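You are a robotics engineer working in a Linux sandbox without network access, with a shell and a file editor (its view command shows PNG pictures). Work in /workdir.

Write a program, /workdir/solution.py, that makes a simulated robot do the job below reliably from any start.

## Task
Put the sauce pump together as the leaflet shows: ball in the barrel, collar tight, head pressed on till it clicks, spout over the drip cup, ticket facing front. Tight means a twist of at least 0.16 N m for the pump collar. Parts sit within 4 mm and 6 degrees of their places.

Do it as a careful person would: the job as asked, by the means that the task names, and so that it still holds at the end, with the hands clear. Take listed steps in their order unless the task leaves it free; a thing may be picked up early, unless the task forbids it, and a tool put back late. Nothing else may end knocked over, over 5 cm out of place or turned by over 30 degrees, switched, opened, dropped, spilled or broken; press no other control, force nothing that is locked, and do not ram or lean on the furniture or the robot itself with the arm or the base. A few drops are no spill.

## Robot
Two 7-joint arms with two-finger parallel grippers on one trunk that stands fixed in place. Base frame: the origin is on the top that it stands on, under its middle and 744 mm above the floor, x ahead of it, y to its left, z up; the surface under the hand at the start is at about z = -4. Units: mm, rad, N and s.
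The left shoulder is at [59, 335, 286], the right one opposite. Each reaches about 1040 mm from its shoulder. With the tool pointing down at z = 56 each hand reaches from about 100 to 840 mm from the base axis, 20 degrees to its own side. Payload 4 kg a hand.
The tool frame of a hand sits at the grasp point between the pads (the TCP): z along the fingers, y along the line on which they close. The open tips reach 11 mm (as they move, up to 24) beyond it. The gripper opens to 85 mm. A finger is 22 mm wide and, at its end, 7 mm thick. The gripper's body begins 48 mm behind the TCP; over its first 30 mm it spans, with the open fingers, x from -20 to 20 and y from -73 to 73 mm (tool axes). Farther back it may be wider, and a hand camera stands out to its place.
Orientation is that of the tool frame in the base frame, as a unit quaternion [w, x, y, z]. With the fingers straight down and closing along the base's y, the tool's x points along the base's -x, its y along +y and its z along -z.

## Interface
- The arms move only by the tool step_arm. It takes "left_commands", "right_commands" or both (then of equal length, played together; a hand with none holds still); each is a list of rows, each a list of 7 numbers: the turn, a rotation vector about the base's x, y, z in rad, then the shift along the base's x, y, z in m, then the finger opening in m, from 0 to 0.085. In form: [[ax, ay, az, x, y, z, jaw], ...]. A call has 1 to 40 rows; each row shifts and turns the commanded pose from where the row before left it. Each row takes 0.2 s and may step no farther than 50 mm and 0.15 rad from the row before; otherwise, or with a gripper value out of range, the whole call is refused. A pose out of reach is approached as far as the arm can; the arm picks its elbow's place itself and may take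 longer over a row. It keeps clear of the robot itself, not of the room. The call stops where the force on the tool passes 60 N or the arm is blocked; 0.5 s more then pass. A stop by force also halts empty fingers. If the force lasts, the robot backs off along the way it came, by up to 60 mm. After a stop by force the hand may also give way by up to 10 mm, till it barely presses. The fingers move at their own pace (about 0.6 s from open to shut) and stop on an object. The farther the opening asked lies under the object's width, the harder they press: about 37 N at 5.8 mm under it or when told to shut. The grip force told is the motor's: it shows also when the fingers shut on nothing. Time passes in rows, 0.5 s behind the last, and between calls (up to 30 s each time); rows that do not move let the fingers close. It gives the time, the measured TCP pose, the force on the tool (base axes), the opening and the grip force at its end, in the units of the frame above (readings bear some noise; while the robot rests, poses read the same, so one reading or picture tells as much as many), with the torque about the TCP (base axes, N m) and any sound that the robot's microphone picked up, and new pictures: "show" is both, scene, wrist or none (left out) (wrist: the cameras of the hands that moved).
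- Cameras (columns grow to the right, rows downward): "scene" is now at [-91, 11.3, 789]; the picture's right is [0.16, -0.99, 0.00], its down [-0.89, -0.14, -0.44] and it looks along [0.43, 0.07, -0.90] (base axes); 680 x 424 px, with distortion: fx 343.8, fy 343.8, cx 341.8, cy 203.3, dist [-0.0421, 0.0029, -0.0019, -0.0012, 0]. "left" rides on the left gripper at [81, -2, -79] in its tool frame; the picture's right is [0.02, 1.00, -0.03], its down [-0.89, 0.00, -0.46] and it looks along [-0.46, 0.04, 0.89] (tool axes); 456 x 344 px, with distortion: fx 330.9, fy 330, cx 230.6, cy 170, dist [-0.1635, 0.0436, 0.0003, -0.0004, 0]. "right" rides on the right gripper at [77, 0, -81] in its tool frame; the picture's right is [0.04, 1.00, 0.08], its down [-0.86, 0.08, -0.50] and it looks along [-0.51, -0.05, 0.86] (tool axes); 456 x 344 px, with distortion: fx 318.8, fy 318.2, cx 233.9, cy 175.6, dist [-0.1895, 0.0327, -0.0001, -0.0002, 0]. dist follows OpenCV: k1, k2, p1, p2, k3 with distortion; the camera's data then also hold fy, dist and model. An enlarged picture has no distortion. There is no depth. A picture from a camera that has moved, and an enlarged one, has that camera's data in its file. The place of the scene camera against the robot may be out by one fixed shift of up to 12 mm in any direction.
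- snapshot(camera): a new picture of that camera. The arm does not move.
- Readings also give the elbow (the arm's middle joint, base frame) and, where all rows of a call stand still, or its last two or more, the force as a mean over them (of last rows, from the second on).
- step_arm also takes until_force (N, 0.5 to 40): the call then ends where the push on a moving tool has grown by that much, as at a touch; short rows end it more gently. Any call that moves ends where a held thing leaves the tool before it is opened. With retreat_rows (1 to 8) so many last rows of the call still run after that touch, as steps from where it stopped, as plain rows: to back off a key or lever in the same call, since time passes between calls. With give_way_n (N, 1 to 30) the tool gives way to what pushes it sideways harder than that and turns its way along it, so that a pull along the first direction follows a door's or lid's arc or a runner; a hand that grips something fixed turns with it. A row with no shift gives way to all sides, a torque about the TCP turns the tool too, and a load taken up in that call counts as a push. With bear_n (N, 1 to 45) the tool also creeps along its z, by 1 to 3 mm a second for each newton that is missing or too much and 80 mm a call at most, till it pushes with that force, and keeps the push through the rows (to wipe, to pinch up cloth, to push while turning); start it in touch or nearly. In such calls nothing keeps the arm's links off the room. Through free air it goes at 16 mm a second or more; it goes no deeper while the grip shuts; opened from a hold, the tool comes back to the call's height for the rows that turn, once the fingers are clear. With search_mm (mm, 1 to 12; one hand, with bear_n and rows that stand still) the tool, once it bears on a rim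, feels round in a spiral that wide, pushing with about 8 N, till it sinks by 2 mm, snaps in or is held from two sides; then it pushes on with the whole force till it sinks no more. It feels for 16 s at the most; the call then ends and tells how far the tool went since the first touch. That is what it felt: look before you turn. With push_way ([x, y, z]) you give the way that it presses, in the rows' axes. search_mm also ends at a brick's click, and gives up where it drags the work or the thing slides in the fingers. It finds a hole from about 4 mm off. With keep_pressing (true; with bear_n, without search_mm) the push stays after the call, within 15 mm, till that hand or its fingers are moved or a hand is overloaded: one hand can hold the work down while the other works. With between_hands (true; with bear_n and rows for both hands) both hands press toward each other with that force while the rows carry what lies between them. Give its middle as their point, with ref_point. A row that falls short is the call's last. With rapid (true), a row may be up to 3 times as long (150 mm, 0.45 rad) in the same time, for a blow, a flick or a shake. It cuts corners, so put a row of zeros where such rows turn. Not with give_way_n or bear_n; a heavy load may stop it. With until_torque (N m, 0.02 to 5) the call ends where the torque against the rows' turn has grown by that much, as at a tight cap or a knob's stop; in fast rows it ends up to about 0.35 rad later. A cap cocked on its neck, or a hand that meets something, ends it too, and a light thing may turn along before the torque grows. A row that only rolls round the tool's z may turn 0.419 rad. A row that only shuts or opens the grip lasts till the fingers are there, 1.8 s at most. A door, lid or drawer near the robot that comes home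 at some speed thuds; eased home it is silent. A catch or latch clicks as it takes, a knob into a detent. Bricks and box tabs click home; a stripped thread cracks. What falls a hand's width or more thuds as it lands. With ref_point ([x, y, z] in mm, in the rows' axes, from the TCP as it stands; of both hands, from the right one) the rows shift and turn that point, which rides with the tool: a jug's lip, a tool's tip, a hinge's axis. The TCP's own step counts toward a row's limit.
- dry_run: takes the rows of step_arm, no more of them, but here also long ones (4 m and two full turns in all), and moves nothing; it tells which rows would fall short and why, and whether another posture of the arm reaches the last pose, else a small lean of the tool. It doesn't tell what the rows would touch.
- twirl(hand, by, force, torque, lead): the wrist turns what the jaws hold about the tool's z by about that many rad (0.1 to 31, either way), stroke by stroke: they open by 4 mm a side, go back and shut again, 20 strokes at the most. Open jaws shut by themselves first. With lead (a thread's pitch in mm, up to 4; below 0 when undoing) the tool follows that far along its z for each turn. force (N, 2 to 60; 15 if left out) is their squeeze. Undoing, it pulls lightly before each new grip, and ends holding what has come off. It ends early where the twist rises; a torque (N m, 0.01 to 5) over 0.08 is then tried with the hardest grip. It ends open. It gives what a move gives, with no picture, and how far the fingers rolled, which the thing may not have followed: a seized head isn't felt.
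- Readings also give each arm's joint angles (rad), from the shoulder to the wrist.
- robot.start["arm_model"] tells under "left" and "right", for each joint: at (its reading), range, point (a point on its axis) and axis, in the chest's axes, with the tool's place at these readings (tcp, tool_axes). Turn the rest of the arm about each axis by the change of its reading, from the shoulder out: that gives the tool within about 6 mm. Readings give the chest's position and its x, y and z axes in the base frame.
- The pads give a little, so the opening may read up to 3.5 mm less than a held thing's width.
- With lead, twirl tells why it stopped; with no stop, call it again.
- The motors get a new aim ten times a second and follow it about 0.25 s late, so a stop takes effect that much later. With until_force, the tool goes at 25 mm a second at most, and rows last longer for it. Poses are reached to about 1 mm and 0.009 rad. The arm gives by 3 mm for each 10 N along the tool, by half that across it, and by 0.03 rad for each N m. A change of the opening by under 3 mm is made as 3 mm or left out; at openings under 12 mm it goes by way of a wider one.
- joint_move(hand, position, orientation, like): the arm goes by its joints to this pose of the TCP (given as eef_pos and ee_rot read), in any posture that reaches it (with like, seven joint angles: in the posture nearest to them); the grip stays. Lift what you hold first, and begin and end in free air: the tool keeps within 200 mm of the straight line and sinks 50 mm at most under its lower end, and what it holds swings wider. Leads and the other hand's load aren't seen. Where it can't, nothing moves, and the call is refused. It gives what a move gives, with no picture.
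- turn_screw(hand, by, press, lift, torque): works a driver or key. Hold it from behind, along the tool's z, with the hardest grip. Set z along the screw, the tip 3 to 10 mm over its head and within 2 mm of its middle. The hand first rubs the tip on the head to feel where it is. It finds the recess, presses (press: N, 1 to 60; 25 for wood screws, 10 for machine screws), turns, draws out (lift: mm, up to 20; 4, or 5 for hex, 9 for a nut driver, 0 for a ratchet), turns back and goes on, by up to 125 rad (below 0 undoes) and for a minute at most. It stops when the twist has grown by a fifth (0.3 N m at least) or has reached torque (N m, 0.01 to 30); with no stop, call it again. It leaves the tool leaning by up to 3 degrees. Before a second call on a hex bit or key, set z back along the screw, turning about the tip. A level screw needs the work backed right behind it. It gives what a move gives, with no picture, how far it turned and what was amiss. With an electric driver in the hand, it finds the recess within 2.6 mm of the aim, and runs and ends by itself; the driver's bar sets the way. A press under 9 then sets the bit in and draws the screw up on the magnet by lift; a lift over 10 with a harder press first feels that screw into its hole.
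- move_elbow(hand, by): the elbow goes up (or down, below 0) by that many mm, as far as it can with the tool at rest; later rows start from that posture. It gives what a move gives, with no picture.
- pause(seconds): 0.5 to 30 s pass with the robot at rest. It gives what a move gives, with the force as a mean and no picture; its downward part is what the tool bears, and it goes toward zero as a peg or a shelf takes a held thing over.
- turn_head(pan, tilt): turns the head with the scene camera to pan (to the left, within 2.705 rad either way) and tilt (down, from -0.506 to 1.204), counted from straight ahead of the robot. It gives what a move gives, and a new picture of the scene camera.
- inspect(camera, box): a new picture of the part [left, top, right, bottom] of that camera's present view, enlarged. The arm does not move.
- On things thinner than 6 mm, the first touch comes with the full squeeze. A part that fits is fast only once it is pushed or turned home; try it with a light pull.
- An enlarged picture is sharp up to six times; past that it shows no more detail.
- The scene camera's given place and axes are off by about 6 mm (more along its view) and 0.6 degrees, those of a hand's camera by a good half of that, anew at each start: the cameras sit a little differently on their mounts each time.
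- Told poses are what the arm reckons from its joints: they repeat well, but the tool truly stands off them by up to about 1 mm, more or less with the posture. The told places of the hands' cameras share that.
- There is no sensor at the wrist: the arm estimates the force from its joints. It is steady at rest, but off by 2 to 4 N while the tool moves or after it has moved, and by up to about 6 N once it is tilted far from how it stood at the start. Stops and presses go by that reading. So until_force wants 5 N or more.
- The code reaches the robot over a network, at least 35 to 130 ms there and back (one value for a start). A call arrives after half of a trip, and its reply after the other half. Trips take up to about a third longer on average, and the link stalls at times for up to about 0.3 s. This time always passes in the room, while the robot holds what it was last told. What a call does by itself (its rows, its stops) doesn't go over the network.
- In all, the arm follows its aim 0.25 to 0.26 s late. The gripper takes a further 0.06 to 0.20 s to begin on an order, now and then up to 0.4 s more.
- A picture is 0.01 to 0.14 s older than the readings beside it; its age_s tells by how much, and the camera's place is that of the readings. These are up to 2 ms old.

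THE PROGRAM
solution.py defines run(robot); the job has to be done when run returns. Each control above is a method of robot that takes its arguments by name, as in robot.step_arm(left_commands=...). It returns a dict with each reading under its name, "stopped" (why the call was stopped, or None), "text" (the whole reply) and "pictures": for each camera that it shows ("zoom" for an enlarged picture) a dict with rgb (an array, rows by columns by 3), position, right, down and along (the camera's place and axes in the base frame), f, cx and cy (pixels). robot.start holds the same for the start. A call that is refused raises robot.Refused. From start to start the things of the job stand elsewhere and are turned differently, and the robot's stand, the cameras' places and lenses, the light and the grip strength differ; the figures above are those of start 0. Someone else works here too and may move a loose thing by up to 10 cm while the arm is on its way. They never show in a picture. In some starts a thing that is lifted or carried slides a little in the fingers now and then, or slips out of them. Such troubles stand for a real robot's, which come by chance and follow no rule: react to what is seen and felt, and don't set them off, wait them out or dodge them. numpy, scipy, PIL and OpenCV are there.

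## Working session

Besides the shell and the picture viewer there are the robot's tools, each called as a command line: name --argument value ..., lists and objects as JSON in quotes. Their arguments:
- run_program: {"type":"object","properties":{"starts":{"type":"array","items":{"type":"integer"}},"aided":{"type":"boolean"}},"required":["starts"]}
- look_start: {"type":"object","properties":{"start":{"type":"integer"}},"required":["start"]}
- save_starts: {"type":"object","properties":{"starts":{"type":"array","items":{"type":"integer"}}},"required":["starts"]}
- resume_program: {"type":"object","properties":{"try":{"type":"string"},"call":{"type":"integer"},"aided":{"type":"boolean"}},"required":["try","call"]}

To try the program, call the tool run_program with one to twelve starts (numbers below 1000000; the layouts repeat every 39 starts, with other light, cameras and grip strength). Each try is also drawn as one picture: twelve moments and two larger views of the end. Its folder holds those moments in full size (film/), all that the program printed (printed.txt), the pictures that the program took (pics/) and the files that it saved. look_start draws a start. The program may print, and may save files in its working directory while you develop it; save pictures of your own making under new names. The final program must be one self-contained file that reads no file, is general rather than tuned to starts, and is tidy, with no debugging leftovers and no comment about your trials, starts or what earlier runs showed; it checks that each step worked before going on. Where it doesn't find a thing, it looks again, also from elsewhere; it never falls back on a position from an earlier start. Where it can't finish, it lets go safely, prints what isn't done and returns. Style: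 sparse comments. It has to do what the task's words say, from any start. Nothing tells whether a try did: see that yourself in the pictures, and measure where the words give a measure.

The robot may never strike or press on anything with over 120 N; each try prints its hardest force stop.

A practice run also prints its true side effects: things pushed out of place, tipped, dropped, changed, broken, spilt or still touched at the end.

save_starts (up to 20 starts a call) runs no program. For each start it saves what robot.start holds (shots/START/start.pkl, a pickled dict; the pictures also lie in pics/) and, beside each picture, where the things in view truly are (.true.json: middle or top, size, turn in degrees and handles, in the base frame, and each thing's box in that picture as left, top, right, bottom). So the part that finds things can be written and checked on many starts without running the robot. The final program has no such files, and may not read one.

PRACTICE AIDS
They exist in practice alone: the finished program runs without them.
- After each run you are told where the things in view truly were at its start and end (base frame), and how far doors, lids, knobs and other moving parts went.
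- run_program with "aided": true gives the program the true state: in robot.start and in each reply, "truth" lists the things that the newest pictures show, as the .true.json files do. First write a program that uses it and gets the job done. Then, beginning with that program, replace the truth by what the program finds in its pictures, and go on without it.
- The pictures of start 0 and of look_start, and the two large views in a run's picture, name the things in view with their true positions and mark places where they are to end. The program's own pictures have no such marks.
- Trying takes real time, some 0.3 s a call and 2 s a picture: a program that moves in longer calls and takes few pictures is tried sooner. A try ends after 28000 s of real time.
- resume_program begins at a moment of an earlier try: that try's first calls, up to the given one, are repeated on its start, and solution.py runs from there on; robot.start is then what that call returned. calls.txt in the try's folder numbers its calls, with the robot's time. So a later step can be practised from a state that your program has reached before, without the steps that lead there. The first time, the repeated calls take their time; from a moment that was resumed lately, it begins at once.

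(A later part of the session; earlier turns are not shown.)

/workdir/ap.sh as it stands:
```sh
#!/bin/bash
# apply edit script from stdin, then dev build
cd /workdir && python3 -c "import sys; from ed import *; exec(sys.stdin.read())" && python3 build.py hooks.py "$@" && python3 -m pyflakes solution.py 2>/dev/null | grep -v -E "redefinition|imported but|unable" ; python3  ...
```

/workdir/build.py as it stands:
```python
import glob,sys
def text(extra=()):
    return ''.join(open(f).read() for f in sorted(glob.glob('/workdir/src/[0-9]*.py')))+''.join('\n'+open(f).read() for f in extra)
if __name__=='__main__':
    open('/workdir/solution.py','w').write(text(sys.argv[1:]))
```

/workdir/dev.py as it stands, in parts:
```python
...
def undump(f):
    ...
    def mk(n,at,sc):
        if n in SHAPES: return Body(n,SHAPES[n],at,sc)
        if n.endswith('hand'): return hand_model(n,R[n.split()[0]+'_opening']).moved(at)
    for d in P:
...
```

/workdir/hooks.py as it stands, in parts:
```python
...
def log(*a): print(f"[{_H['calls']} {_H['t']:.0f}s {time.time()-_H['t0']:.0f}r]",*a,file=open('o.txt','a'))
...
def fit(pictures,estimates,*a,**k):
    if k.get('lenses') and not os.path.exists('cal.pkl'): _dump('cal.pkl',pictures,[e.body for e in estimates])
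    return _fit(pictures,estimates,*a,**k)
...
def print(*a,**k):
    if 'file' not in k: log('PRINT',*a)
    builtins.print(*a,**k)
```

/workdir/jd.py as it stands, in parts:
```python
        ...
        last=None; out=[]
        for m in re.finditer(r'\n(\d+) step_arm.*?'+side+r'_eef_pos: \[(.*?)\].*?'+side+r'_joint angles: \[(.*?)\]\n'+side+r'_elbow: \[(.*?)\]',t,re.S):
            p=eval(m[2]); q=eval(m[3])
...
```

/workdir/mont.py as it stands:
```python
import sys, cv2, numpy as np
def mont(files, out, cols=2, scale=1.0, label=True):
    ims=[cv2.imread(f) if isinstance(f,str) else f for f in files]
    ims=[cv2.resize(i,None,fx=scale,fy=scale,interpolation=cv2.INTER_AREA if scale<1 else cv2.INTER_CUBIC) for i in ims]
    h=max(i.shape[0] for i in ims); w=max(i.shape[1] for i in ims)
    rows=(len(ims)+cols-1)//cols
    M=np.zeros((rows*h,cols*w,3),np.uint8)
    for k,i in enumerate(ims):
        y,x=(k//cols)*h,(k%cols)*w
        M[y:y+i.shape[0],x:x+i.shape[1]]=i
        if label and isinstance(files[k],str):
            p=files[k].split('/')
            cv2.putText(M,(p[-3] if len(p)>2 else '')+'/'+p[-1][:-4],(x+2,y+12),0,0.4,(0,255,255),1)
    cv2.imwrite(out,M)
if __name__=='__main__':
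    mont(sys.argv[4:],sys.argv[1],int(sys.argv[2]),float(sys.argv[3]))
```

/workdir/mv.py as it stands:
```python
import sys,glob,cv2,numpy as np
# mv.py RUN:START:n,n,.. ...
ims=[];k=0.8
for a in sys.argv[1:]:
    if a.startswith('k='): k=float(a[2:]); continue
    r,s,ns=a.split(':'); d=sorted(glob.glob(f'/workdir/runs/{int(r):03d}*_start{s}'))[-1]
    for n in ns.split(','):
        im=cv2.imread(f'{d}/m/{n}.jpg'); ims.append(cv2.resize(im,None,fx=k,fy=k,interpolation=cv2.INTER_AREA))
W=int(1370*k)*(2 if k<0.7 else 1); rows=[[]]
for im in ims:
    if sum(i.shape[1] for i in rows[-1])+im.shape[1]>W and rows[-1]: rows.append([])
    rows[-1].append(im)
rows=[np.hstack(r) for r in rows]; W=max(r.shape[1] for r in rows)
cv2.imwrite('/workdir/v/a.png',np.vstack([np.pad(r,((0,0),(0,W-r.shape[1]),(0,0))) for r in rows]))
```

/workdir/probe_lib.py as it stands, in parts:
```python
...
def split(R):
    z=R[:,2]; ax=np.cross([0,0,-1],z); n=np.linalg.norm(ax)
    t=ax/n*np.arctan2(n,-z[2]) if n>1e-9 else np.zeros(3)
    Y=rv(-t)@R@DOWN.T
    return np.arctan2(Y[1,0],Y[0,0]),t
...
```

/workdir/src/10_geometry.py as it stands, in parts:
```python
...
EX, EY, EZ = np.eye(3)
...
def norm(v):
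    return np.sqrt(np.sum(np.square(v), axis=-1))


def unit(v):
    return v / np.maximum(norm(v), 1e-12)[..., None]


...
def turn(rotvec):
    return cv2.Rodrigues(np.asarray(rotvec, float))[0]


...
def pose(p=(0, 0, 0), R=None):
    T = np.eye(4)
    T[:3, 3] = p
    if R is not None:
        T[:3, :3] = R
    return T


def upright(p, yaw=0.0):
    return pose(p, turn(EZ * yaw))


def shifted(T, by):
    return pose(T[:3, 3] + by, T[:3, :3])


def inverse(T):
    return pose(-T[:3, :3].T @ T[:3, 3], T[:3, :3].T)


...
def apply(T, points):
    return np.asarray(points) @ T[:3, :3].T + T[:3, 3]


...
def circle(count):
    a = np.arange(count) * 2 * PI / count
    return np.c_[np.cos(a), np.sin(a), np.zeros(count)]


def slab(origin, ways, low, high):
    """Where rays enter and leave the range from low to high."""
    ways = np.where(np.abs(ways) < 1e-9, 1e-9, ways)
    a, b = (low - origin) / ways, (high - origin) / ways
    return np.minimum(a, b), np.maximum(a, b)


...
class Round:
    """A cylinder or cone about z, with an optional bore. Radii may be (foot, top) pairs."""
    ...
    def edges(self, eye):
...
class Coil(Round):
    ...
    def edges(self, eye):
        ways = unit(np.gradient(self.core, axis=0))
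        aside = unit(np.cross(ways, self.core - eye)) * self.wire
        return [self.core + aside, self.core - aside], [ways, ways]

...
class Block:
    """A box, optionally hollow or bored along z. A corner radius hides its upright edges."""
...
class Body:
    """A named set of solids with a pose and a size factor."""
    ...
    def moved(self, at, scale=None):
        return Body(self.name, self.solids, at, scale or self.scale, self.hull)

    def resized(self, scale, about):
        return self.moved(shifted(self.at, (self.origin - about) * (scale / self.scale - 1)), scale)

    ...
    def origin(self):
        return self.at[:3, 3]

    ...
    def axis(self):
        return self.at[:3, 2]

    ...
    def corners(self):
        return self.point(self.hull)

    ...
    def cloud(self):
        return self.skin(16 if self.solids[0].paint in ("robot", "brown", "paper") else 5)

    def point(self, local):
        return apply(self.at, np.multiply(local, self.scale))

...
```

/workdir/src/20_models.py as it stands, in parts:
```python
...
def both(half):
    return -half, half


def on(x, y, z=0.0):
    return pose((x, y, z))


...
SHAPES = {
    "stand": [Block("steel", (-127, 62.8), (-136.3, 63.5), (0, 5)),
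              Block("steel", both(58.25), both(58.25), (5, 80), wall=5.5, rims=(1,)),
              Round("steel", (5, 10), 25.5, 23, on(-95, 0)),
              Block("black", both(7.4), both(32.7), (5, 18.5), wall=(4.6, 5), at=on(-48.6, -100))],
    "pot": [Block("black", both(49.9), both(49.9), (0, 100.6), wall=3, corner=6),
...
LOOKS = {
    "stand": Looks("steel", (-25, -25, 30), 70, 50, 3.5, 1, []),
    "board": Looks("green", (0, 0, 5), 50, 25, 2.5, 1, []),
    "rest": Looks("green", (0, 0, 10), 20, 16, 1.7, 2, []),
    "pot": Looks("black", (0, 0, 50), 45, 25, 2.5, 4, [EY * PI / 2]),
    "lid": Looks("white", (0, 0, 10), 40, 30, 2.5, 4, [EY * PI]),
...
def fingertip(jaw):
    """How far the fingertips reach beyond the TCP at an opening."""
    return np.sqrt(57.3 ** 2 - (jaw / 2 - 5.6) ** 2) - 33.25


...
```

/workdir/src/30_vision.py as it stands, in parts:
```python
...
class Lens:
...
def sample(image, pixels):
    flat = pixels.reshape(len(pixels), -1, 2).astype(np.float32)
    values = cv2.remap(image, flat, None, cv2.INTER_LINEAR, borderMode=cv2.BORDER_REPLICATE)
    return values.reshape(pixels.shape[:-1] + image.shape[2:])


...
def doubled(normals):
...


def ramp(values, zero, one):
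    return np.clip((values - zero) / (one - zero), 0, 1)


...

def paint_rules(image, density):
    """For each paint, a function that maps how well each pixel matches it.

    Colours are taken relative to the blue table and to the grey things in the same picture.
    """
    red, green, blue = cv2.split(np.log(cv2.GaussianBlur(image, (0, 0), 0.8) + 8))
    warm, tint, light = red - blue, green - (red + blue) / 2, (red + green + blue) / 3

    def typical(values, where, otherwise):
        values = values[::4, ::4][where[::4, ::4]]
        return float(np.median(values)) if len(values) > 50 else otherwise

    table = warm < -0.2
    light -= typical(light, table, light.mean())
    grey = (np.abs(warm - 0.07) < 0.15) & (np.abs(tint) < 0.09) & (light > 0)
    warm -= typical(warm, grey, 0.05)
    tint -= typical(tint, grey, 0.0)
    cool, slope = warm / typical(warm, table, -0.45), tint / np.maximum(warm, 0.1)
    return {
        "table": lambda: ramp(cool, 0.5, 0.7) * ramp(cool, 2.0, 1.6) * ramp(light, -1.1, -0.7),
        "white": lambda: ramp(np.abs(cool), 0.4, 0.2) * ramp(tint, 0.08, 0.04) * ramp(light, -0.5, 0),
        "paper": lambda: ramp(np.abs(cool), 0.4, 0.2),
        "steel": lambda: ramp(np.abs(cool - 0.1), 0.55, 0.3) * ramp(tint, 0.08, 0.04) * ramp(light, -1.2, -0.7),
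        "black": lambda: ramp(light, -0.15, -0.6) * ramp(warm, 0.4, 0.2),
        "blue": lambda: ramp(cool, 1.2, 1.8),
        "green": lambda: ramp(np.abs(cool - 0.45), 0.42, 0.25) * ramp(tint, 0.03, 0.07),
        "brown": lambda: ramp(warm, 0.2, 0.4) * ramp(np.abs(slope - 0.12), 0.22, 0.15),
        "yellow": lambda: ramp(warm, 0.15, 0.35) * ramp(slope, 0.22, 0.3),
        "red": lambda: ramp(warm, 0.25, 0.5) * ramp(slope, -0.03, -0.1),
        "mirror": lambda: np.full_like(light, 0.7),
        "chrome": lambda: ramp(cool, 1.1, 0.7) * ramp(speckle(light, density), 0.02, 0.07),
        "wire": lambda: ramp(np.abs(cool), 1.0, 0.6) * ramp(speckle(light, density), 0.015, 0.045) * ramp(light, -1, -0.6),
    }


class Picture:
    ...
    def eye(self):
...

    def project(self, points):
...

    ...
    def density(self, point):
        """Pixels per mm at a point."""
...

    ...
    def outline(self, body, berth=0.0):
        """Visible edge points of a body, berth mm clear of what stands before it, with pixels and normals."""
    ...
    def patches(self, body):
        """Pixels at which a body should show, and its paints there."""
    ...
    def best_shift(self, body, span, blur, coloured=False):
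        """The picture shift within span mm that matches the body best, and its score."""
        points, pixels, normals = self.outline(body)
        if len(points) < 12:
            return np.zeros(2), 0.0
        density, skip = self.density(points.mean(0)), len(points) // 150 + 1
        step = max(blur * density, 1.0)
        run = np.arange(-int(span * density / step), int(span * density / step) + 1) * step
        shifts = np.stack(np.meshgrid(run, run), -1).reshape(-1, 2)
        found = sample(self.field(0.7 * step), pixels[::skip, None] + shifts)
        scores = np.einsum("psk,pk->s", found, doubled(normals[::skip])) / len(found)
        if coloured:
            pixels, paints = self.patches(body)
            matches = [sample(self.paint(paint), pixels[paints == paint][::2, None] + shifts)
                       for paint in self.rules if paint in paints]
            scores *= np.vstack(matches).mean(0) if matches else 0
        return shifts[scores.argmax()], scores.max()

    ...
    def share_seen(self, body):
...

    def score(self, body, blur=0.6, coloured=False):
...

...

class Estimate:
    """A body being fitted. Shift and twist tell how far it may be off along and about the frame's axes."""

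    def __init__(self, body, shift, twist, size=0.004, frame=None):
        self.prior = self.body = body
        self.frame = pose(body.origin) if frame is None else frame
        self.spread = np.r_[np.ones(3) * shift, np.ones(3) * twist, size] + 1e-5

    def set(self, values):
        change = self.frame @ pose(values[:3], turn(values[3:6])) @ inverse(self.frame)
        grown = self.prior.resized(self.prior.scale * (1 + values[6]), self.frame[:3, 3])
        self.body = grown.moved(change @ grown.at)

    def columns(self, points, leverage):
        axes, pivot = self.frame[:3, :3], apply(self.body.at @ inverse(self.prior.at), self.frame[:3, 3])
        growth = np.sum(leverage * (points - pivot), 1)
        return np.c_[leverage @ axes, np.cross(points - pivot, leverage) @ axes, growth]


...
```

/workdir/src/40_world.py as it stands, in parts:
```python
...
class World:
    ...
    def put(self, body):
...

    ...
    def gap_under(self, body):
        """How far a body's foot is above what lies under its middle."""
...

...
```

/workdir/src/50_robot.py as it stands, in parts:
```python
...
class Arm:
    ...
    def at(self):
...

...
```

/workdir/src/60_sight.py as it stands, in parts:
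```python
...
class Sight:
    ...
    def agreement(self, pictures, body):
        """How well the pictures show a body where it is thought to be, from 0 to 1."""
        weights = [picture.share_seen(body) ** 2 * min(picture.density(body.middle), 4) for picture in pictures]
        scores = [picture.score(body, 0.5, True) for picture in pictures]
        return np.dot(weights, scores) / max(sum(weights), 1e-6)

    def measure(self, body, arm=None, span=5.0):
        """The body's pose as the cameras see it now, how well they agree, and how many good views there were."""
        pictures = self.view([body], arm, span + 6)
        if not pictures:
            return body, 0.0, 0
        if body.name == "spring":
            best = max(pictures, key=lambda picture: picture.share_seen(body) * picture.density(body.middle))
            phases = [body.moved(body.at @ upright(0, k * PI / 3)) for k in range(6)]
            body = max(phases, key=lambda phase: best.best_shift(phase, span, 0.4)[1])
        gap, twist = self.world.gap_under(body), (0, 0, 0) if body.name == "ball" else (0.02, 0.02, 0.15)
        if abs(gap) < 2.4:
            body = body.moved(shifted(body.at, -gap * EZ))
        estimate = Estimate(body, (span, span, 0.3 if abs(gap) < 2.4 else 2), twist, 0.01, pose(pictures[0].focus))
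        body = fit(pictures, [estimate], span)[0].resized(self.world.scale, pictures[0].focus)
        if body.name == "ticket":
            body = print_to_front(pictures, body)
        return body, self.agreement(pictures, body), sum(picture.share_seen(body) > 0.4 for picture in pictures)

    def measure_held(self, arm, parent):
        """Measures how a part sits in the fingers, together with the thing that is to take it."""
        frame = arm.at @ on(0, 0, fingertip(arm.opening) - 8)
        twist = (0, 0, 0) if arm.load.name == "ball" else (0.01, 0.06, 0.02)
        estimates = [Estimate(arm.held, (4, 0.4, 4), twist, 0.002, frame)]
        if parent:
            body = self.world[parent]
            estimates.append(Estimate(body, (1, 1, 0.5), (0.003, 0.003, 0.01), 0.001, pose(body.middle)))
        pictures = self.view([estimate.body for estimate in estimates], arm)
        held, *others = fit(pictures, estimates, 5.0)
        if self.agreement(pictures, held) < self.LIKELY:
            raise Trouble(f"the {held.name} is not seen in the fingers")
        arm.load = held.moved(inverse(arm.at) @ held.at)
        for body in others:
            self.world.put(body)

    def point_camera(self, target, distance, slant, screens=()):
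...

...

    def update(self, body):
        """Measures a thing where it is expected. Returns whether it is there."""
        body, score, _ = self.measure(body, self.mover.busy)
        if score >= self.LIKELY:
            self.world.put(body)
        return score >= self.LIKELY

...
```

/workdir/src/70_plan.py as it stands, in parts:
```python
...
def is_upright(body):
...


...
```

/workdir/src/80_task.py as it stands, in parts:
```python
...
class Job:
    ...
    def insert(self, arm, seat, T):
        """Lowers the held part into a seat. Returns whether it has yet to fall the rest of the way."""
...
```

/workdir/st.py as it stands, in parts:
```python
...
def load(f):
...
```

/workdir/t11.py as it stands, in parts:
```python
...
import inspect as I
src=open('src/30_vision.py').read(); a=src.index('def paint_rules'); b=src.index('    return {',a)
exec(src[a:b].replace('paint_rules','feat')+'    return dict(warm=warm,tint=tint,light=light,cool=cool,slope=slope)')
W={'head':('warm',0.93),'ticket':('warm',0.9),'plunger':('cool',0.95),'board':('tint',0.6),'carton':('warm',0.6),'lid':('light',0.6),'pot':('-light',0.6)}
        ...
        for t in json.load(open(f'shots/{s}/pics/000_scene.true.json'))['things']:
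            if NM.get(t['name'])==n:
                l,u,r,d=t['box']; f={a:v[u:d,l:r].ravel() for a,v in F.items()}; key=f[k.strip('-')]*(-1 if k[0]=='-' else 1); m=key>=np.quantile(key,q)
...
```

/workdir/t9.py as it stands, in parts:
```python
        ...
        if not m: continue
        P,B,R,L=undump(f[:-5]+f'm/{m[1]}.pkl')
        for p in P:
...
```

```bash
cd /workdir && sed -i "s/if NM.get(t\['name'\])==n:/if NM.get(t['name'])==n and 'box' in t:/; /if n=='head'/d" t11.py && python3 t11.py | tail -30; python3 - <<'EOF'
import sys; sys.path.insert(0,'/workdir')
from mont import mont
import cv2
ims=[]
for s in (97,83,92,7,14,17,85,88,94,80,90,95):
    im=cv2.imread(f'/workdir/shots/{s}/pics/000_scene.png')[60:330,130:560].copy(); cv2.putText(im,str(s),(2,14),0,0.5,(0,255,255),1); ims.append(im)
mont(ims,'/workdir/v/a.png',3,1.0)
EOF
```

```text
head 40
   warm [1.17 1.22 1.68 2.02 2.43 2.73 3.14]
   slope [-0.57 -0.55 -0.32 -0.16 -0.07 -0.02  0.04]
   tint [-0.76 -0.69 -0.58 -0.31 -0.18 -0.07  0.11]
   cool [-6.67 -6.37 -5.3  -4.06 -3.05 -2.8  -2.46]
   light [-1.04 -1.03 -0.95 -0.81 -0.57 -0.48 -0.34]
ticket 36
   warm [0.36 0.45 0.54 1.66 2.32 2.45 2.53]
   slope [0.33 0.33 0.36 0.42 0.45 0.46 0.47]
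   tint [0.14 0.18 0.21 0.71 1.03 1.13 1.2 ]
   cool [-6.07 -5.79 -5.15 -3.21 -1.02 -0.84 -0.79]
   light [-0.88 -0.76 -0.69 -0.39 -0.1   0.04  0.08]
plunger 36
   warm [-1.82 -1.63 -1.49 -1.25 -0.96 -0.81 -0.73]
   slope [-0.45 -0.09  0.21  1.27  2.68  3.13  3.99]
   tint [-0.04 -0.01  0.02  0.13  0.27  0.31  0.4 ]
   cool [1.32 1.5  1.74 2.54 3.42 3.53 4.09]
   light [-1.33 -1.13 -1.   -0.8  -0.58 -0.52 -0.4 ]
board 40
   warm [-0.52 -0.31 -0.24 -0.2  -0.15 -0.14 -0.11]
   slope [0.72 0.81 0.86 1.04 1.3  1.37 1.4 ]
   tint [0.07 0.08 0.09 0.1  0.13 0.14 0.14]
   cool [0.27 0.32 0.33 0.4  0.49 0.55 1.16]
   light [-0.17 -0.13 -0.1   0.04  0.2   0.23  0.4 ]Traceback (most recent call last):
  File "/workdir/t11.py", line 12, in <module>
    l,u,r,d=t['box']; f={a:v[u:d,l:r].ravel() for a,v in F.items()}; key=f[k.strip('-')]*(-1 if k[0]=='-' else 1); m=key>=np.quantile(key,q)
                                                                                                                          ~~~~~~~~~~~^^^^^^^
    return _quantile_unchecked(
        a, q, axis, out, overwrite_input, method, keepdims, weights)
    return _ureduce(a,
                    func=_quantile_ureduce_func,
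    ...<5 lines>...
                    overwrite_input=overwrite_input,
                    method=method)
    r = func(a, **kwargs)
    result = _quantile(arr,
                       quantiles=q,
    ...<2 lines>...
                       out=out,
                       weights=wgt)
    slices_having_nans = np.isnan(arr[-1, ...])
                                  ~~~^^^^^^^^^
IndexError: index -1 is out of bounds for axis 0 with size 0
```

View /workdir/v/a.png

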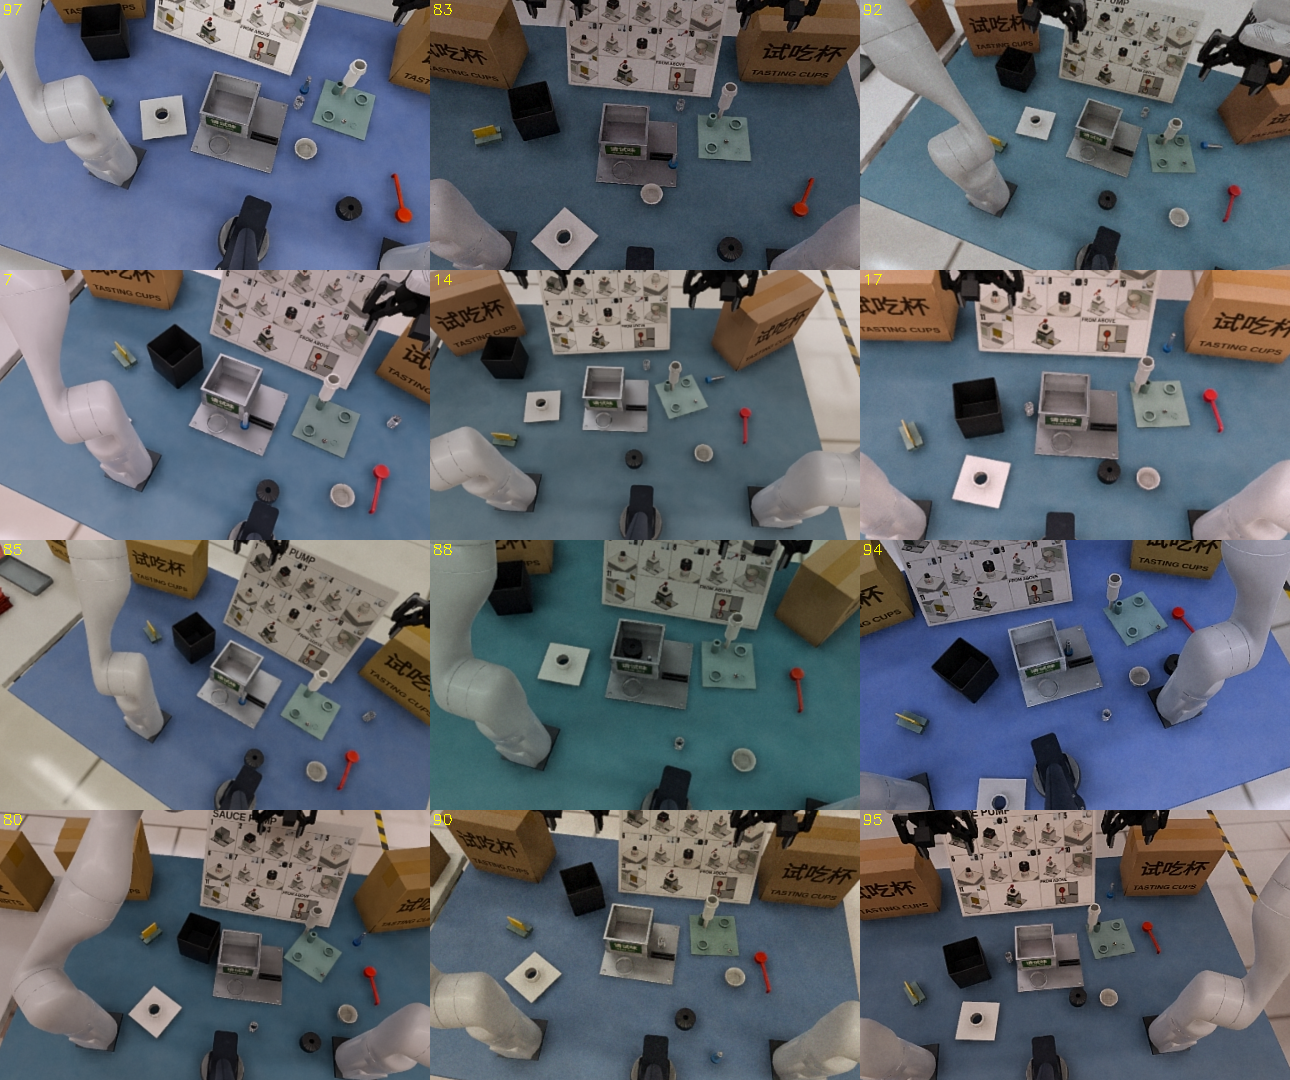

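```bash
cd /workdir && sed -i "s/l,u,r,d=t\['box'\];/l,u,r,d=np.maximum(t['box'],0); r=max(r,l+2); d=max(d,u+2); l=min(l,678);/" t11.py && cat >> t11.py <<'EOF'
    if n in('plunger',): print(out[np.argsort(out[:,4])[:5]])
    if n in('carton',): print(out[np.argsort(out[:,2])[:6]])
    if n in('head',): print(out[np.argsort(-out[:,2])[:6]])
EOF
python3 t11.py | grep -v -E "^   (tint|light)" | sed -n '5,10p;19,23p;28,60p'
```

```text
[[97.    3.07  0.04  0.11 -6.36 -1.03]
 [83.    2.56 -0.   -0.   -6.14 -0.73]
 [12.    3.14 -0.02 -0.08 -6.34 -1.04]
 [ 8.    2.57 -0.03 -0.07 -6.45 -0.82]
 [ 3.    2.39 -0.04 -0.1  -5.3  -0.91]
 [ 6.    2.71 -0.06 -0.16 -6.67 -0.91]]
[[16.   -0.76  0.42  0.04  1.32 -1.24]
 [11.   -0.83  0.15  0.01  1.46 -0.64]
 [13.   -0.91  0.37  0.04  1.51 -1.09]
 [85.   -0.86  0.2   0.02  1.56 -0.5 ]
 [91.   -0.73 -0.3  -0.03  1.61 -0.72]]
carton 39
   warm [0.52 0.58 0.6  0.72 0.86 0.95 1.01]
   slope [-0.    0.04  0.07  0.14  0.22  0.23  0.25]
   cool [-2.52 -2.1  -1.68 -1.54 -1.2  -1.15 -1.03]
[[92.    0.67 -0.   -0.   -1.59 -0.44]
 [86.    0.6   0.01  0.01 -1.27 -0.22]
 [84.    0.78  0.04  0.03 -1.91  0.16]
 [14.    0.58  0.04  0.02 -1.6  -0.27]
 [87.    0.6   0.05  0.03 -1.18 -0.24]
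 [ 2.    0.52  0.06  0.03 -1.42 -0.41]]
lid 38
   warm [-0.05 -0.04 -0.03 -0.02 -0.01 -0.    0.03]
   slope [-0.17 -0.1  -0.06  0.    0.09  0.14  0.2 ]
   cool [-0.07  0.01  0.01  0.04  0.07  0.09  0.11]
pot 40
   warm [-0.49 -0.15 -0.13 -0.1  -0.05 -0.03 -0.01]
   slope [-0.63 -0.52 -0.41 -0.22  0.04  0.06  0.14]
   cool [0.02 0.06 0.11 0.19 0.25 0.31 0.93]
```

```bash
cd /workdir && ./ap.sh <<'EOF'
sub('30','"red": lambda: ramp(warm, 0.25, 0.5) * ramp(slope, -0.03, -0.1),','"red": lambda: ramp(warm, 0.25, 0.5) * ramp(slope - 0.08 * warm, -0.05, -0.12),')
sub('30','''    cool, slope = warm / typical(warm, table, -0.45), tint''','''    blueness = typical(warm, table, -0.45)
    cool, slope = warm / blueness, tint''')
sub('30','ramp(cool, 1.2, 1.8),','ramp(warm - max(blueness, -0.7), -0.1, -0.3),')
sub('30','''


class Estimate:''','''

def steps(half, step):
    return np.arange(-int(half / step), int(half / step) + 1) * step


def weights_of(pictures, body):
    weights = np.array([picture.share_seen(body) ** 2 * min(picture.density(body.middle), 4) for picture in pictures])
    return weights / max(weights.sum(), 1e-6)


def best_place(pictures, body, frame, spans, twist, step=1.25):
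    """Tries shifts along a frame's axes and turns about one of them, for the best outline in all pictures."""
    lever = norm(np.cross(apply(inverse(frame), body.corners), unit(twist))).max()
    turns = steps(norm(twist), 1.5 * step / max(lever, 1))
    shifts = np.array(list(itertools.product(*(steps(span, step) for span in spans)))) @ frame[:3, :3].T
    bodies = [body.moved(frame @ pose(R=turn(unit(twist) * angle)) @ inverse(frame) @ body.at) for angle in turns]
    scores = -0.2 * np.abs(turns)[:, None] - 0.005 * norm(shifts)
    for picture, weight in zip(pictures, weights_of(pictures, body)):
        field = picture.field(0.6 * step * picture.density(body.middle))
        for row, turned in zip(scores, bodies) if weight > 0.02 else ():
            points, _, normals = (values[::len(values) // 90 + 1] for values in picture.outline(turned))
            if len(points) >= 12:
                found = sample(field, picture.project(points[:, None] + shifts))
                row += weight * np.einsum("psk,pk->s", found, doubled(normals)) / len(points)
    row, column = np.unravel_index(scores.argmax(), scores.shape)
    return body.moved(shifted(bodies[row].at, shifts[column]))


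class Estimate:''')
sub('30','''        run = np.arange(-int(span * density / step), int(span * density / step) + 1) * step
''','''        run = steps(span * density, step)
''')
cut('60','''        weights = [picture.share_seen''','''    def measure(''','''        return weights_of(pictures, body) @ [picture.score(body, 0.5, True) for picture in pictures]

''')
cut('60','''        gap, twist = self.world.gap_under''','''        if body.name == "ticket"''','''        gap, frame = self.world.gap_under(body), pose(pictures[0].focus)
        rests = abs(gap) < 2.4 and body.foot < self.world.table + 15
        is_round = is_upright(body) and not LOOKS[body.name].symmetry
        body = body.moved(shifted(body.at, -gap * rests * EZ))
        body = best_place(pictures, body, frame, (span, span, 0 if rests else 9), EZ * (0 if is_round else 0.15))
        twist = (0, 0, 0) if body.name == "ball" else (0.02, 0.02, 0.1)
        estimate = Estimate(body, (2, 2, 0.3 if rests else 2), twist, 0.01, frame)
        body = fit(pictures, [estimate], 1.0, 1.2)[0].resized(self.world.scale, pictures[0].focus)
''')
cut('60','''        twist = (0, 0, 0) if arm.load.name''','''        if self.agreement(pictures, held)''','''        others, turns = [self.world[parent]] if parent else [], arm.load.name != "ball"
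        pictures = self.view([arm.held] + others, arm, 14)
        held = best_place(pictures, arm.held, frame, (10, 0, 12), EY * 0.35 * turns)
        estimates = [Estimate(held, (2, 0.4, 2), np.multiply((0.01, 0.03, 0.02), turns), 0.002, frame)]
        estimates += [Estimate(body, (1, 1, 0.5), (0.003, 0.003, 0.01), 0.001, pose(body.middle)) for body in others]
        held, *others = fit(pictures, estimates, 1.0, 1.2)
''')
sub('60','''    def update(self, body):''','''    def contents(self, barrel):
        """Which parts lie in the barrel. Seen from above, they show light against its dark floor."""
        arm = self.point_camera(barrel.point((0, 0, 70)), 290, 0.0)
        picture, = self.view([barrel], arm, lenses=[arm.lens])

        def light(radius, z):
            return np.median(sample(picture.image, picture.project(barrel.point(circle(48) * radius + EZ * z))))

        rings = {"ball": (4.5, 70), "spring": (9, 109)}
        return [name for name, ring in rings.items() if light(*ring) > 0.2 * light(16, 116)]

    def update(self, body):''')
EOF
cat > t12.py <<'EOF'
# offline: perturb stored measurements and re-measure
from dev import *
import re,dev
dev.log=lambda *a:0
class S(Sight):
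    def view(s,*a,**k): return s.P
class A: pass
rng=np.random.default_rng(int(sys.argv[2])); R={}
for f in sorted(glob.glob(f'runs/{sys.argv[1]}/o.txt')):
    L=open(f).read(); L=L[L.index('STEP'):]
    for m in re.finditer(r' m(\d+) (\w+) ([-0-9.]+) .*err \[(.*)\]',L):
        if float(m[3])<0.3 or m[2]=='stand' or norm(np.array(m[4].split(),float))>7: continue
        P,B,Rd,_=undump(f[:-5]+f'm/{m[1]}.pkl'); b=B[0]
        if max(p.share_seen(b) for p in P)<0.35: continue
        w=World(); w.scale=b.scale
        for x in P[0].screens:
            if x.name in SHAPES: w.put(x)
        w.table=w['stand'].origin[2]; s=S(None,w,None); s.P=P
        truth=(b.cloud.min(0)+b.cloud.max(0))/2-np.array(m[4].split(),float)
        for p in P: p.offset=np.zeros(3)
        t=time.time()
        if len(P[0].subjects)>1:
            side=[p.lens.name for p in P if p.slack<0.5][0]; a=A(); a.opening=Rd[side+'_opening']
            a.at=pose(Rd[side+'_eef_pos'],Rotation.from_quat(np.roll(Rd[side+'_ee_rot'],-1)).as_matrix())
            F=a.at@on(0,0,fingertip(a.opening)-8); d=rng.uniform(-1,1,3)
            a.held=b.moved(F@pose((7*d[0],0,8*d[1]),turn(EY*0.25*d[2]*(b.name!='ball')))@inverse(F)@b.at); a.load=b
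            try: s.measure_held(a,P[0].subjects[1]); n=a.load.moved(a.at@a.load.at); sc=s.agreement(P,n)
            except Trouble: n,sc=a.held,0
            k='held'
        else:
            d=rng.uniform(-1,1,4); F=pose(b.middle)
            n,sc,_=s.measure(b.moved(F@upright((4*d[0],4*d[1],7*d[3]*(b.foot>w.table+15 and b.name not in('lid','barrel'))),0.1*d[2])@inverse(F)@b.at)); k='free'
        e=norm(n.middle-b.middle); ang=np.degrees(np.arccos(min(1,n.axis@b.axis)))
        R.setdefault((k,b.name),[]).append((e,ang,sc,time.time()-t))
        if e>1.2 or ang>1.5: print(f[5:-6],m[1],k,b.name,f'e {e:.1f} ang {ang:.1f} score {sc:.2f} was {m[3]} terr',(n.cloud.min(0)+n.cloud.max(0))/2-truth,'was',m[4],f'tilt {np.degrees(np.arccos(n.axis[2])):.1f}')
for k,v in sorted(R.items()): v=np.array(v); print(k,len(v),'med',np.median(v,0),'minscore',v[:,2].min().round(2))
EOF
python3 t12.py '026_start[1345]' 0
```

```text
026_start1 20 free pot e 1.4 ang 0.5 score 0.82 was 0.83 terr [-0.09  1.06  0.05] was  0.1 -0.3  0.  tilt 0.4
026_start1 31 free ball e 1.8 ang 0.0 score 0.84 was 0.84 terr [-0.    0.    0.24] was  0. -0.  2. tilt 0.0
026_start1 33 free spring e 1.4 ang 0.7 score 0.67 was 0.67 terr [-0.7  -0.54  1.06] was -0.   0.3  1.5 tilt 1.0
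026_start1 34 held spring e 4.7 ang 3.4 score 0.48 was 0.58 terr [-0.32 -1.67 -4.51] was  0.  -1.3  0.2 tilt 2.4
026_start1 55 free ticket e 3.3 ang 0.9 score 0.70 was 0.71 terr [ 4.08 -0.47  1.55] was  3.6  1.5 -1.1 tilt 1.5
026_start3 24 held pot e 3.1 ang 1.3 score 0.77 was 0.74 terr [ 0.12 -0.19  1.7 ] was 3.  0.1 0.7 tilt 0.3
026_start3 25 held pot e 4.4 ang 1.7 score 0.73 was 0.61 terr [-0.23  0.5   1.32] was  3.1  0.7 -1.5 tilt 2.3
026_start3 38 free ball e 2.7 ang 0.0 score 0.37 was 0.59 terr [-0.99 -0.46 -2.31] was  0.4 -0.  -0.1 tilt 0.0
026_start3 40 free ball e 3.8 ang 0.0 score 0.87 was 0.87 terr [-0.79 -0.02 -0.98] was -0.8 -0.   2.8 tilt 0.0
026_start3 42 free spring e 1.3 ang 0.6 score 0.63 was 0.65 terr [ 0.27 -0.23  1.18] was -0.8 -0.3  1.8 tilt 0.6
026_start3 55 free collar e 1.7 ang 0.7 score 0.65 was 0.51 terr [-0.38 -0.22  0.59] was -0.9  0.3  2.2 tilt 0.2
026_start4 32 free ball e 5.2 ang 0.0 score 0.87 was 0.86 terr [ 0.48 -0.4   6.47] was  0.5 -0.4  1.3 tilt 0.0
026_start4 35 held spring e 2.7 ang 1.2 score 0.55 was 0.56 terr [ 0.01 -0.71 -3.07] was  0.6 -0.4 -0.4 tilt 0.2
026_start5 19 held pot e 2.5 ang 1.4 score 0.73 was 0.76 terr [ 1.18 -1.63 -1.19] was -1.3 -1.5 -0.7 tilt 1.4
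026_start5 31 held ball e 2.9 ang 0.0 score 0.66 was 0.59 terr [ 0.76 -0.07  1.5 ] was -0.7  0.8 -0.8 tilt 0.2
026_start5 34 free ball e 2.9 ang 0.0 score 0.83 was 0.84 terr [ 0.12  0.   -0.51] was 0.1 0.  2.4 tilt 0.0
026_start5 37 held spring e 0.9 ang 4.6 score 0.60 was 0.63 terr [-0.28 -0.35  1.06] was  0.5 -0.1  0.6 tilt 5.0
('free', 'ball') 8 med [2.21 0.   0.73 0.08] minscore 0.37
('free', 'barrel') 8 med [0.07 0.01 0.6  0.22] minscore 0.48
('free', 'collar') 6 med [0.39 0.11 0.69 0.23] minscore 0.65
('free', 'cup') 2 med [0.15 0.02 0.57 0.15] minscore 0.38
('free', 'head') 4 med [0.39 0.2  0.81 0.37] minscore 0.78
('free', 'lid') 10 med [0.03 0.   0.8  0.36] minscore 0.73
('free', 'plunger') 5 med [0.47 0.03 0.55 0.24] minscore 0.44
('free', 'pot') 8 med [0.26 0.05 0.83 0.25] minscore 0.79
('free', 'spring') 4 med [1.15 0.58 0.67 0.15] minscore 0.63
('free', 'ticket') 4 med [0.18 0.04 0.68 0.26] minscore 0.58
('held', 'ball') 6 med [0.24 0.   0.66 0.29] minscore 0.52
('held', 'barrel') 8 med [0.08 0.01 0.56 0.84] minscore 0.51
('held', 'collar') 3 med [0.06 0.05 0.73 0.49] minscore 0.63
('held', 'cup') 1 med [0.12 0.07 0.42 0.37] minscore 0.42
('held', 'head') 3 med [0.21 0.06 0.73 0.72] minscore 0.73
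('held', 'lid') 6 med [0.23 0.16 0.74 0.5 ] minscore 0.73
('held', 'plunger') 2 med [0.14 0.08 0.55 0.54] minscore 0.54
('held', 'pot') 11 med [1.05 0.83 0.75 0.64] minscore 0.71
('held', 'spring') 6 med [1.02 1.11 0.59 0.48] minscore 0.48
('held', 'ticket') 2 med [0.07 0.04 0.78 0.61] minscore 0.75
```

```bash
cd /workdir && ./ap.sh <<'EOF'
sub('10','''"""A box, optionally hollow or bored along z. A corner radius hides its upright edges."""''','''"""A box, optionally hollow or bored along z. If centred on z, it may have rounded corners."""''')
sub('10','''                    ways.append(np.tile(np.eye(3)[axis], (count, 1)))
''','''                    ways.append(np.tile(np.eye(3)[axis], (count, 1)))
        for signs in itertools.product((-1, 1), repeat=2) if self.corner else ():
            centre = np.r_[signs * (self.high[:2] - self.corner), 0]
            post = Round(self.paint, (self.low[2], self.high[2]), self.corner, rims=())
            for line, way in zip(*post.edges(eye - centre)):
                if np.all(line[0, :2] * signs > 0):
                    points.append(line + centre)
                    ways.append(way)
''')
sub('10','''            enter, leave = slab(origin, ways, self.low + inset, self.high - inset)
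''','''            enter, leave = slab(origin, ways, self.low + inset, self.high - inset)
            if self.corner:
                diagonals, half = np.array([[1, 1], [1, -1], [0, 0]]), self.high[:2].sum() - self.corner - np.max(inset)
                enter, leave = np.dstack([(enter, leave), slab(origin @ diagonals, ways @ diagonals, -half, half)])
''')
EOF
grep -E "ticket|rest" runs/026_start1/o.txt | cut -c1-170; cat > t13.py <<'EOF'
from dev import *
import re
D=[]
for f in sorted(glob.glob(f'runs/026_start*/o.txt')):
    for m in re.finditer(r' m(\d+) pot (0.[6-9]\d)',open(f).read()): D.append(undump(f[:-5]+f'm/{m[1]}.pkl'))
for c,h,w in ((3,49.9,3),(4.5,49.9,3),(6,49.9,3),(7.5,49.9,3),(9,49.9,3),(6,50.2,3),(6,49.6,3)):
    sh=[Block("black", both(h), both(h), (0, 100.6), wall=w, corner=c),SHAPES['pot'][1]]; S=[];T=[]
    for P,B,_,_ in D:
        b=Body('pot',sh,B[0].at,B[0].scale); b=fit(P,[Estimate(b,1,0.02,0.002,pose(b.middle))],1,1.2)[0]
        S.append(np.mean([p.score(b,0.3) for p in P])); T.append(np.degrees(np.arccos(b.axis[2])))
    print(c,h,w,np.mean(S).round(3),np.mean(T).round(2))
EOF
python3 t13.py; python3 mv.py k=0.8 26:1:55
```

```text
[91 71s 127r] m11 ticket 0.34 s0.58/0.68@1.0 l0.19/0.88@1.0 at [304.5 388.7  22.4] tilt 0.6 err [0.5 0.7 0.4]
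[93 71s 131r] m12 ticket 0.06 s0.12/0.35@1.0 l0.03/0.45@1.0 at [307.8 386.4  -3.6] tilt 92.3 err [  3.8  -1.6 -25.6]
[95 71s 132r] m13 ticket 0.06 s0.15/0.29@1.0 l0.00/0.02@1.0 at [317.1 401.1  -3.4] tilt 91.0 err [ 13.1  13.1 -25.4]
[106 71s 141r] m17 rest 0.21 s0.62/0.71@0.8 l0.00/0.84@0.9 at [304.1 389.    2.4] tilt 0.3 err [0.1 1.  0.4]
[408 446s 649r] STEP ticket
[408 446s 649r] miss ticket 458.6 -2.3 177.0
[408 446s 649r] plan ticket 0.0r left cost 3.6 grip 0.9 tilt 12 roll 1.2
[416 461s 663r] m53 ticket 0.58 s0.44/0.54@0.8 l0.64/0.93@1.0 r0.57/0.68@1.0 at [303.6 389.3  23.8] tilt 0.1 err [-0.4  1.3  1.8]
[426 476s 683r] m54 ticket 0.82 s0.89/0.90@0.6 l0.77/0.86@0.7 r0.82/0.85@0.7 at [300.3 -68.8  49.1] tilt 0.6 err [0.3 0.2 0.1]
[433 483s 691r] m55 ticket 0.71 s0.80/0.86@0.4 l0.73/0.76@0.7 r0.64/0.70@0.7 at [305.6 -69.5  22.9] tilt 0.6 err [ 3.6  1.5 -1.1]
[433 483s 691r] miss ticket 4.9 -1.6 0.6
[433 483s 691r] plan ticket 0.0r left cost 0.3 grip 0.0 tilt 1 roll -0.5
[439 486s 694r] m56 ticket 0.65 s0.91/0.91@0.3 l0.67/0.79@1.0 r0.56/0.64@0.7 at [306.2 -71.   25.4] tilt 1.8 err [ 4.2 -0.   1.4]
[448 494s 705r] m57 ticket 0.76 s0.87/0.88@0.4 l0.70/0.86@0.6 r0.79/0.84@0.7 at [300.6 -69.9  48.9] tilt 0.6 err [ 0.6  0.1 -0.1]
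[455 500s 713r] m58 ticket 0.84 s0.81/0.82@0.4 l0.91/0.91@0.8 r0.76/0.81@0.7 at [301.3 -70.4  25.1] tilt 0.7 err [ 0.3 -0.4  1.1]
[455 500s 713r] miss ticket 0.7 0.9 0.7
3 49.9 3 0.839 0.56
4.5 49.9 3 0.849 0.53
6 49.9 3 0.854 0.51
7.5 49.9 3 0.851 0.55
9 49.9 3 0.84 0.53
6 50.2 3 0.857 0.52
6 49.6 3 0.85 0.55
```

View /workdir/v/a.png

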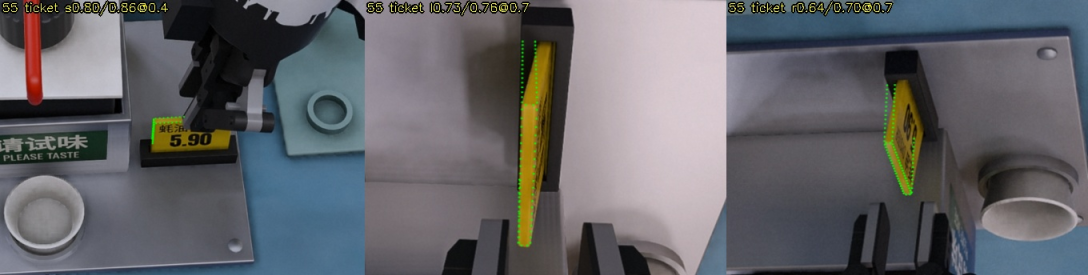

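```bash
cd /workdir && cat > t14.py <<'EOF'
from dev import *
import re
f=f'runs/{sys.argv[1]}/o.txt'; L=open(f).read()
for m in list(re.finditer(r' m(\d+) (\w+) ',L))[2:60:3]:
    P,B,_,_=undump(f[:-5]+f'm/{m[1]}.pkl'); o=[]
    for p in P:
        r,g,b=cv2.split(np.log(cv2.GaussianBlur(p.image,(0,0),0.8)+8)); w,t,l=r-b,g-(r+b)/2,(r+g+b)/3
        T=w<-0.2; l0=np.median(l[T]) if T.sum()>800 else l.mean(); G=(abs(w-0.07)<0.15)&(abs(t)<0.09)&(l>l0)
        s=lambda M: f'{M.mean():.2f} {np.median(w[M]):5.2f} {np.median(t[M]):5.2f}' if M.sum()>800 else ' '*16
        o.append(f'{p.lens.name[0]} T {s(T)} G {s(G)}')
    print(f'{m[1]:>2} {m[2][:5]:5}',' | '.join(o[:2]))
EOF
python3 t14.py 026_start1; python3 - <<'EOF'
import re,glob,numpy as np
R={}
for f in glob.glob('/workdir/runs/02[56]_start*/o.txt'):
    for m in re.finditer(r' m(\d+) (\w+) [-0-9.]+ (.*) at .*err \[(.*)\]',open(f).read()):
        if np.linalg.norm(np.array(m[4].split(),float))<5:
            for c,a,b,s in re.findall(r'([slr])([-0-9.]+)/([-0-9.]+)@([0-9.]+)',m[3]):
                if float(b)>0.55 and float(s)>0.4: R.setdefault(m[2],[]).append(float(a)/float(b))
for k,v in R.items(): print(k,len(v),np.quantile(v,[0,.05,.2,.5]).round(2))
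EOF
```

```text
 3 pot   s T 0.64 -0.49  0.05 G 0.08 -0.03 -0.02 | l T 0.40 -0.32  0.01 G 0.22  0.07 -0.04
 6 barre s T 0.70 -0.60  0.09 G 0.15 -0.01 -0.02 | l T 0.31 -0.39  0.04 G 0.27  0.10 -0.04
 9 head  s T 0.95 -0.56  0.07 G 0.01 -0.04 -0.01 | l T 0.51 -0.35  0.03 G 0.14  0.09 -0.04
12 ticke s T 0.85 -0.55  0.07 G 0.00 -0.02 -0.02 | l T 0.77 -0.46  0.06 G 0.10 -0.04  0.06
15 sprin s T 0.67 -0.57  0.07 G 0.05 -0.05 -0.02 | l T 0.75 -0.36  0.03 G 0.14  0.05 -0.05
18 pot   s T 0.64 -0.47  0.05 G 0.07 -0.03 -0.02 | l T 0.37 -0.31  0.02 G 0.06  0.08 -0.04
21 lid   s T 0.68 -0.55  0.07 G 0.18 -0.05 -0.02 | l T 0.47 -0.42  0.04 G 0.40  0.06 -0.04
24 barre s T 0.68 -0.60  0.08 G 0.15 -0.02 -0.02 | l T 0.22 -0.36  0.03 G 0.35  0.10 -0.04
27 barre s T 0.23 -0.57  0.07 G 0.44 -0.01 -0.02 | l T 0.31 -0.36  0.03 G 0.33  0.07 -0.04
30 ball  s T 0.23 -0.57  0.07 G 0.47 -0.01 -0.02 | l T 0.29 -0.36  0.03 G 0.34  0.08 -0.04
33 sprin l T 0.70 -0.37  0.03 G 0.11  0.05 -0.05 | r T 0.80 -0.46  0.04 G 0.08 -0.03 -0.04
36 sprin s T 0.22 -0.58  0.07 G 0.52 -0.01 -0.02 | r T                  G 0.65  0.02 -0.03
39 plung s T 0.22 -0.58  0.07 G 0.55 -0.00 -0.02 | l T 0.30 -0.36  0.03 G 0.28  0.11 -0.04
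42 colla s T 0.22 -0.58  0.08 G 0.52 -0.00 -0.02 | l T 0.22 -0.35  0.02 G 0.32  0.12 -0.04
45 colla s T 0.22 -0.58  0.08 G 0.47  0.00 -0.02 | l T 0.31 -0.36  0.03 G 0.25  0.08 -0.04
48 head  s T 0.22 -0.57  0.07 G 0.51  0.00 -0.02 | l T 0.25 -0.33  0.02 G 0.21  0.14 -0.05
51 cup   l T 0.40 -0.42  0.05 G 0.12  0.07 -0.04 | r T 0.23 -0.49  0.05 G 0.34 -0.01 -0.04
54 ticke s T 0.41 -0.56  0.07 G 0.19 -0.04 -0.02 | l T 0.28 -0.39  0.04 G 0.28  0.04 -0.05
57 ticke s T 0.43 -0.56  0.07 G 0.21 -0.05 -0.02 | l T 0.23 -0.45  0.05 G 0.39  0.03 -0.05
board 27 [0.76 0.78 0.86 0.91]
pot 123 [0.77 0.92 0.94 0.97]
lid 109 [0.81 0.85 0.92 0.96]
barrel 112 [0.59 0.64 0.68 0.87]
collar 56 [0.75 0.8  0.86 0.95]
head 57 [0.31 0.38 0.8  0.94]
cup 39 [0.32 0.46 0.58 0.75]
plunger 80 [0.47 0.68 0.71 0.75]
spring 79 [0.27 0.66 0.78 0.83]
ball 56 [0.57 0.72 0.87 0.93]
rest 20 [0.   0.   0.47 0.82]
ticket 28 [0.22 0.68 0.81 0.89]
```

```bash
cd /workdir && cat > t15.py <<'EOF'
from dev import *
import re
src=open('src/30_vision.py').read(); a=src.index('def paint_rules'); b=src.index('    return {',a)
exec(src[a:b].replace('paint_rules','feat')+'    return dict(warm=warm,tint=tint,light=light,cool=cool,slope=slope)')
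R={}
for f in glob.glob('/workdir/runs/02[56]_start*/o.txt'):
    for m in re.finditer(r' m(\d+) (cup|barrel) [-0-9.]+ (.*) at .*err \[(.*)\]',open(f).read()):
        if np.linalg.norm(np.array(m[4].split(),float))<5:
            P,B,_,_=undump(f[:-5]+f'm/{m[1]}.pkl')
            for p in P:
                px,pa=p.patches(B[0])
                if len(px)>50:
                    F=feat(p.image,3); R.setdefault(m[2],[]).append(np.array([sample(F[k],px) for k in('warm','cool','tint','light')]).T)
for k,v in R.items(): print(k); print(np.quantile(np.vstack(v),[.03,.1,.25,.5,.75,.9,.97],axis=0).T)
EOF
python3 t15.py
```

```text
barrel
[[-0.07 -0.04 -0.02  0.    0.04  0.09  0.18]
 [-0.4  -0.19 -0.08 -0.01  0.04  0.09  0.16]
 [-0.02 -0.01 -0.    0.    0.01  0.02  0.03]
 [-1.08 -0.52  0.06  0.25  0.35  0.44  0.52]]
cup
[[-0.2  -0.13 -0.05  0.01  0.06  0.12  0.18]
 [-0.42 -0.27 -0.12 -0.03  0.11  0.27  0.47]
 [-0.02 -0.01 -0.    0.01  0.02  0.02  0.03]
 [-0.7  -0.34 -0.1   0.13  0.32  0.45  0.64]]
```

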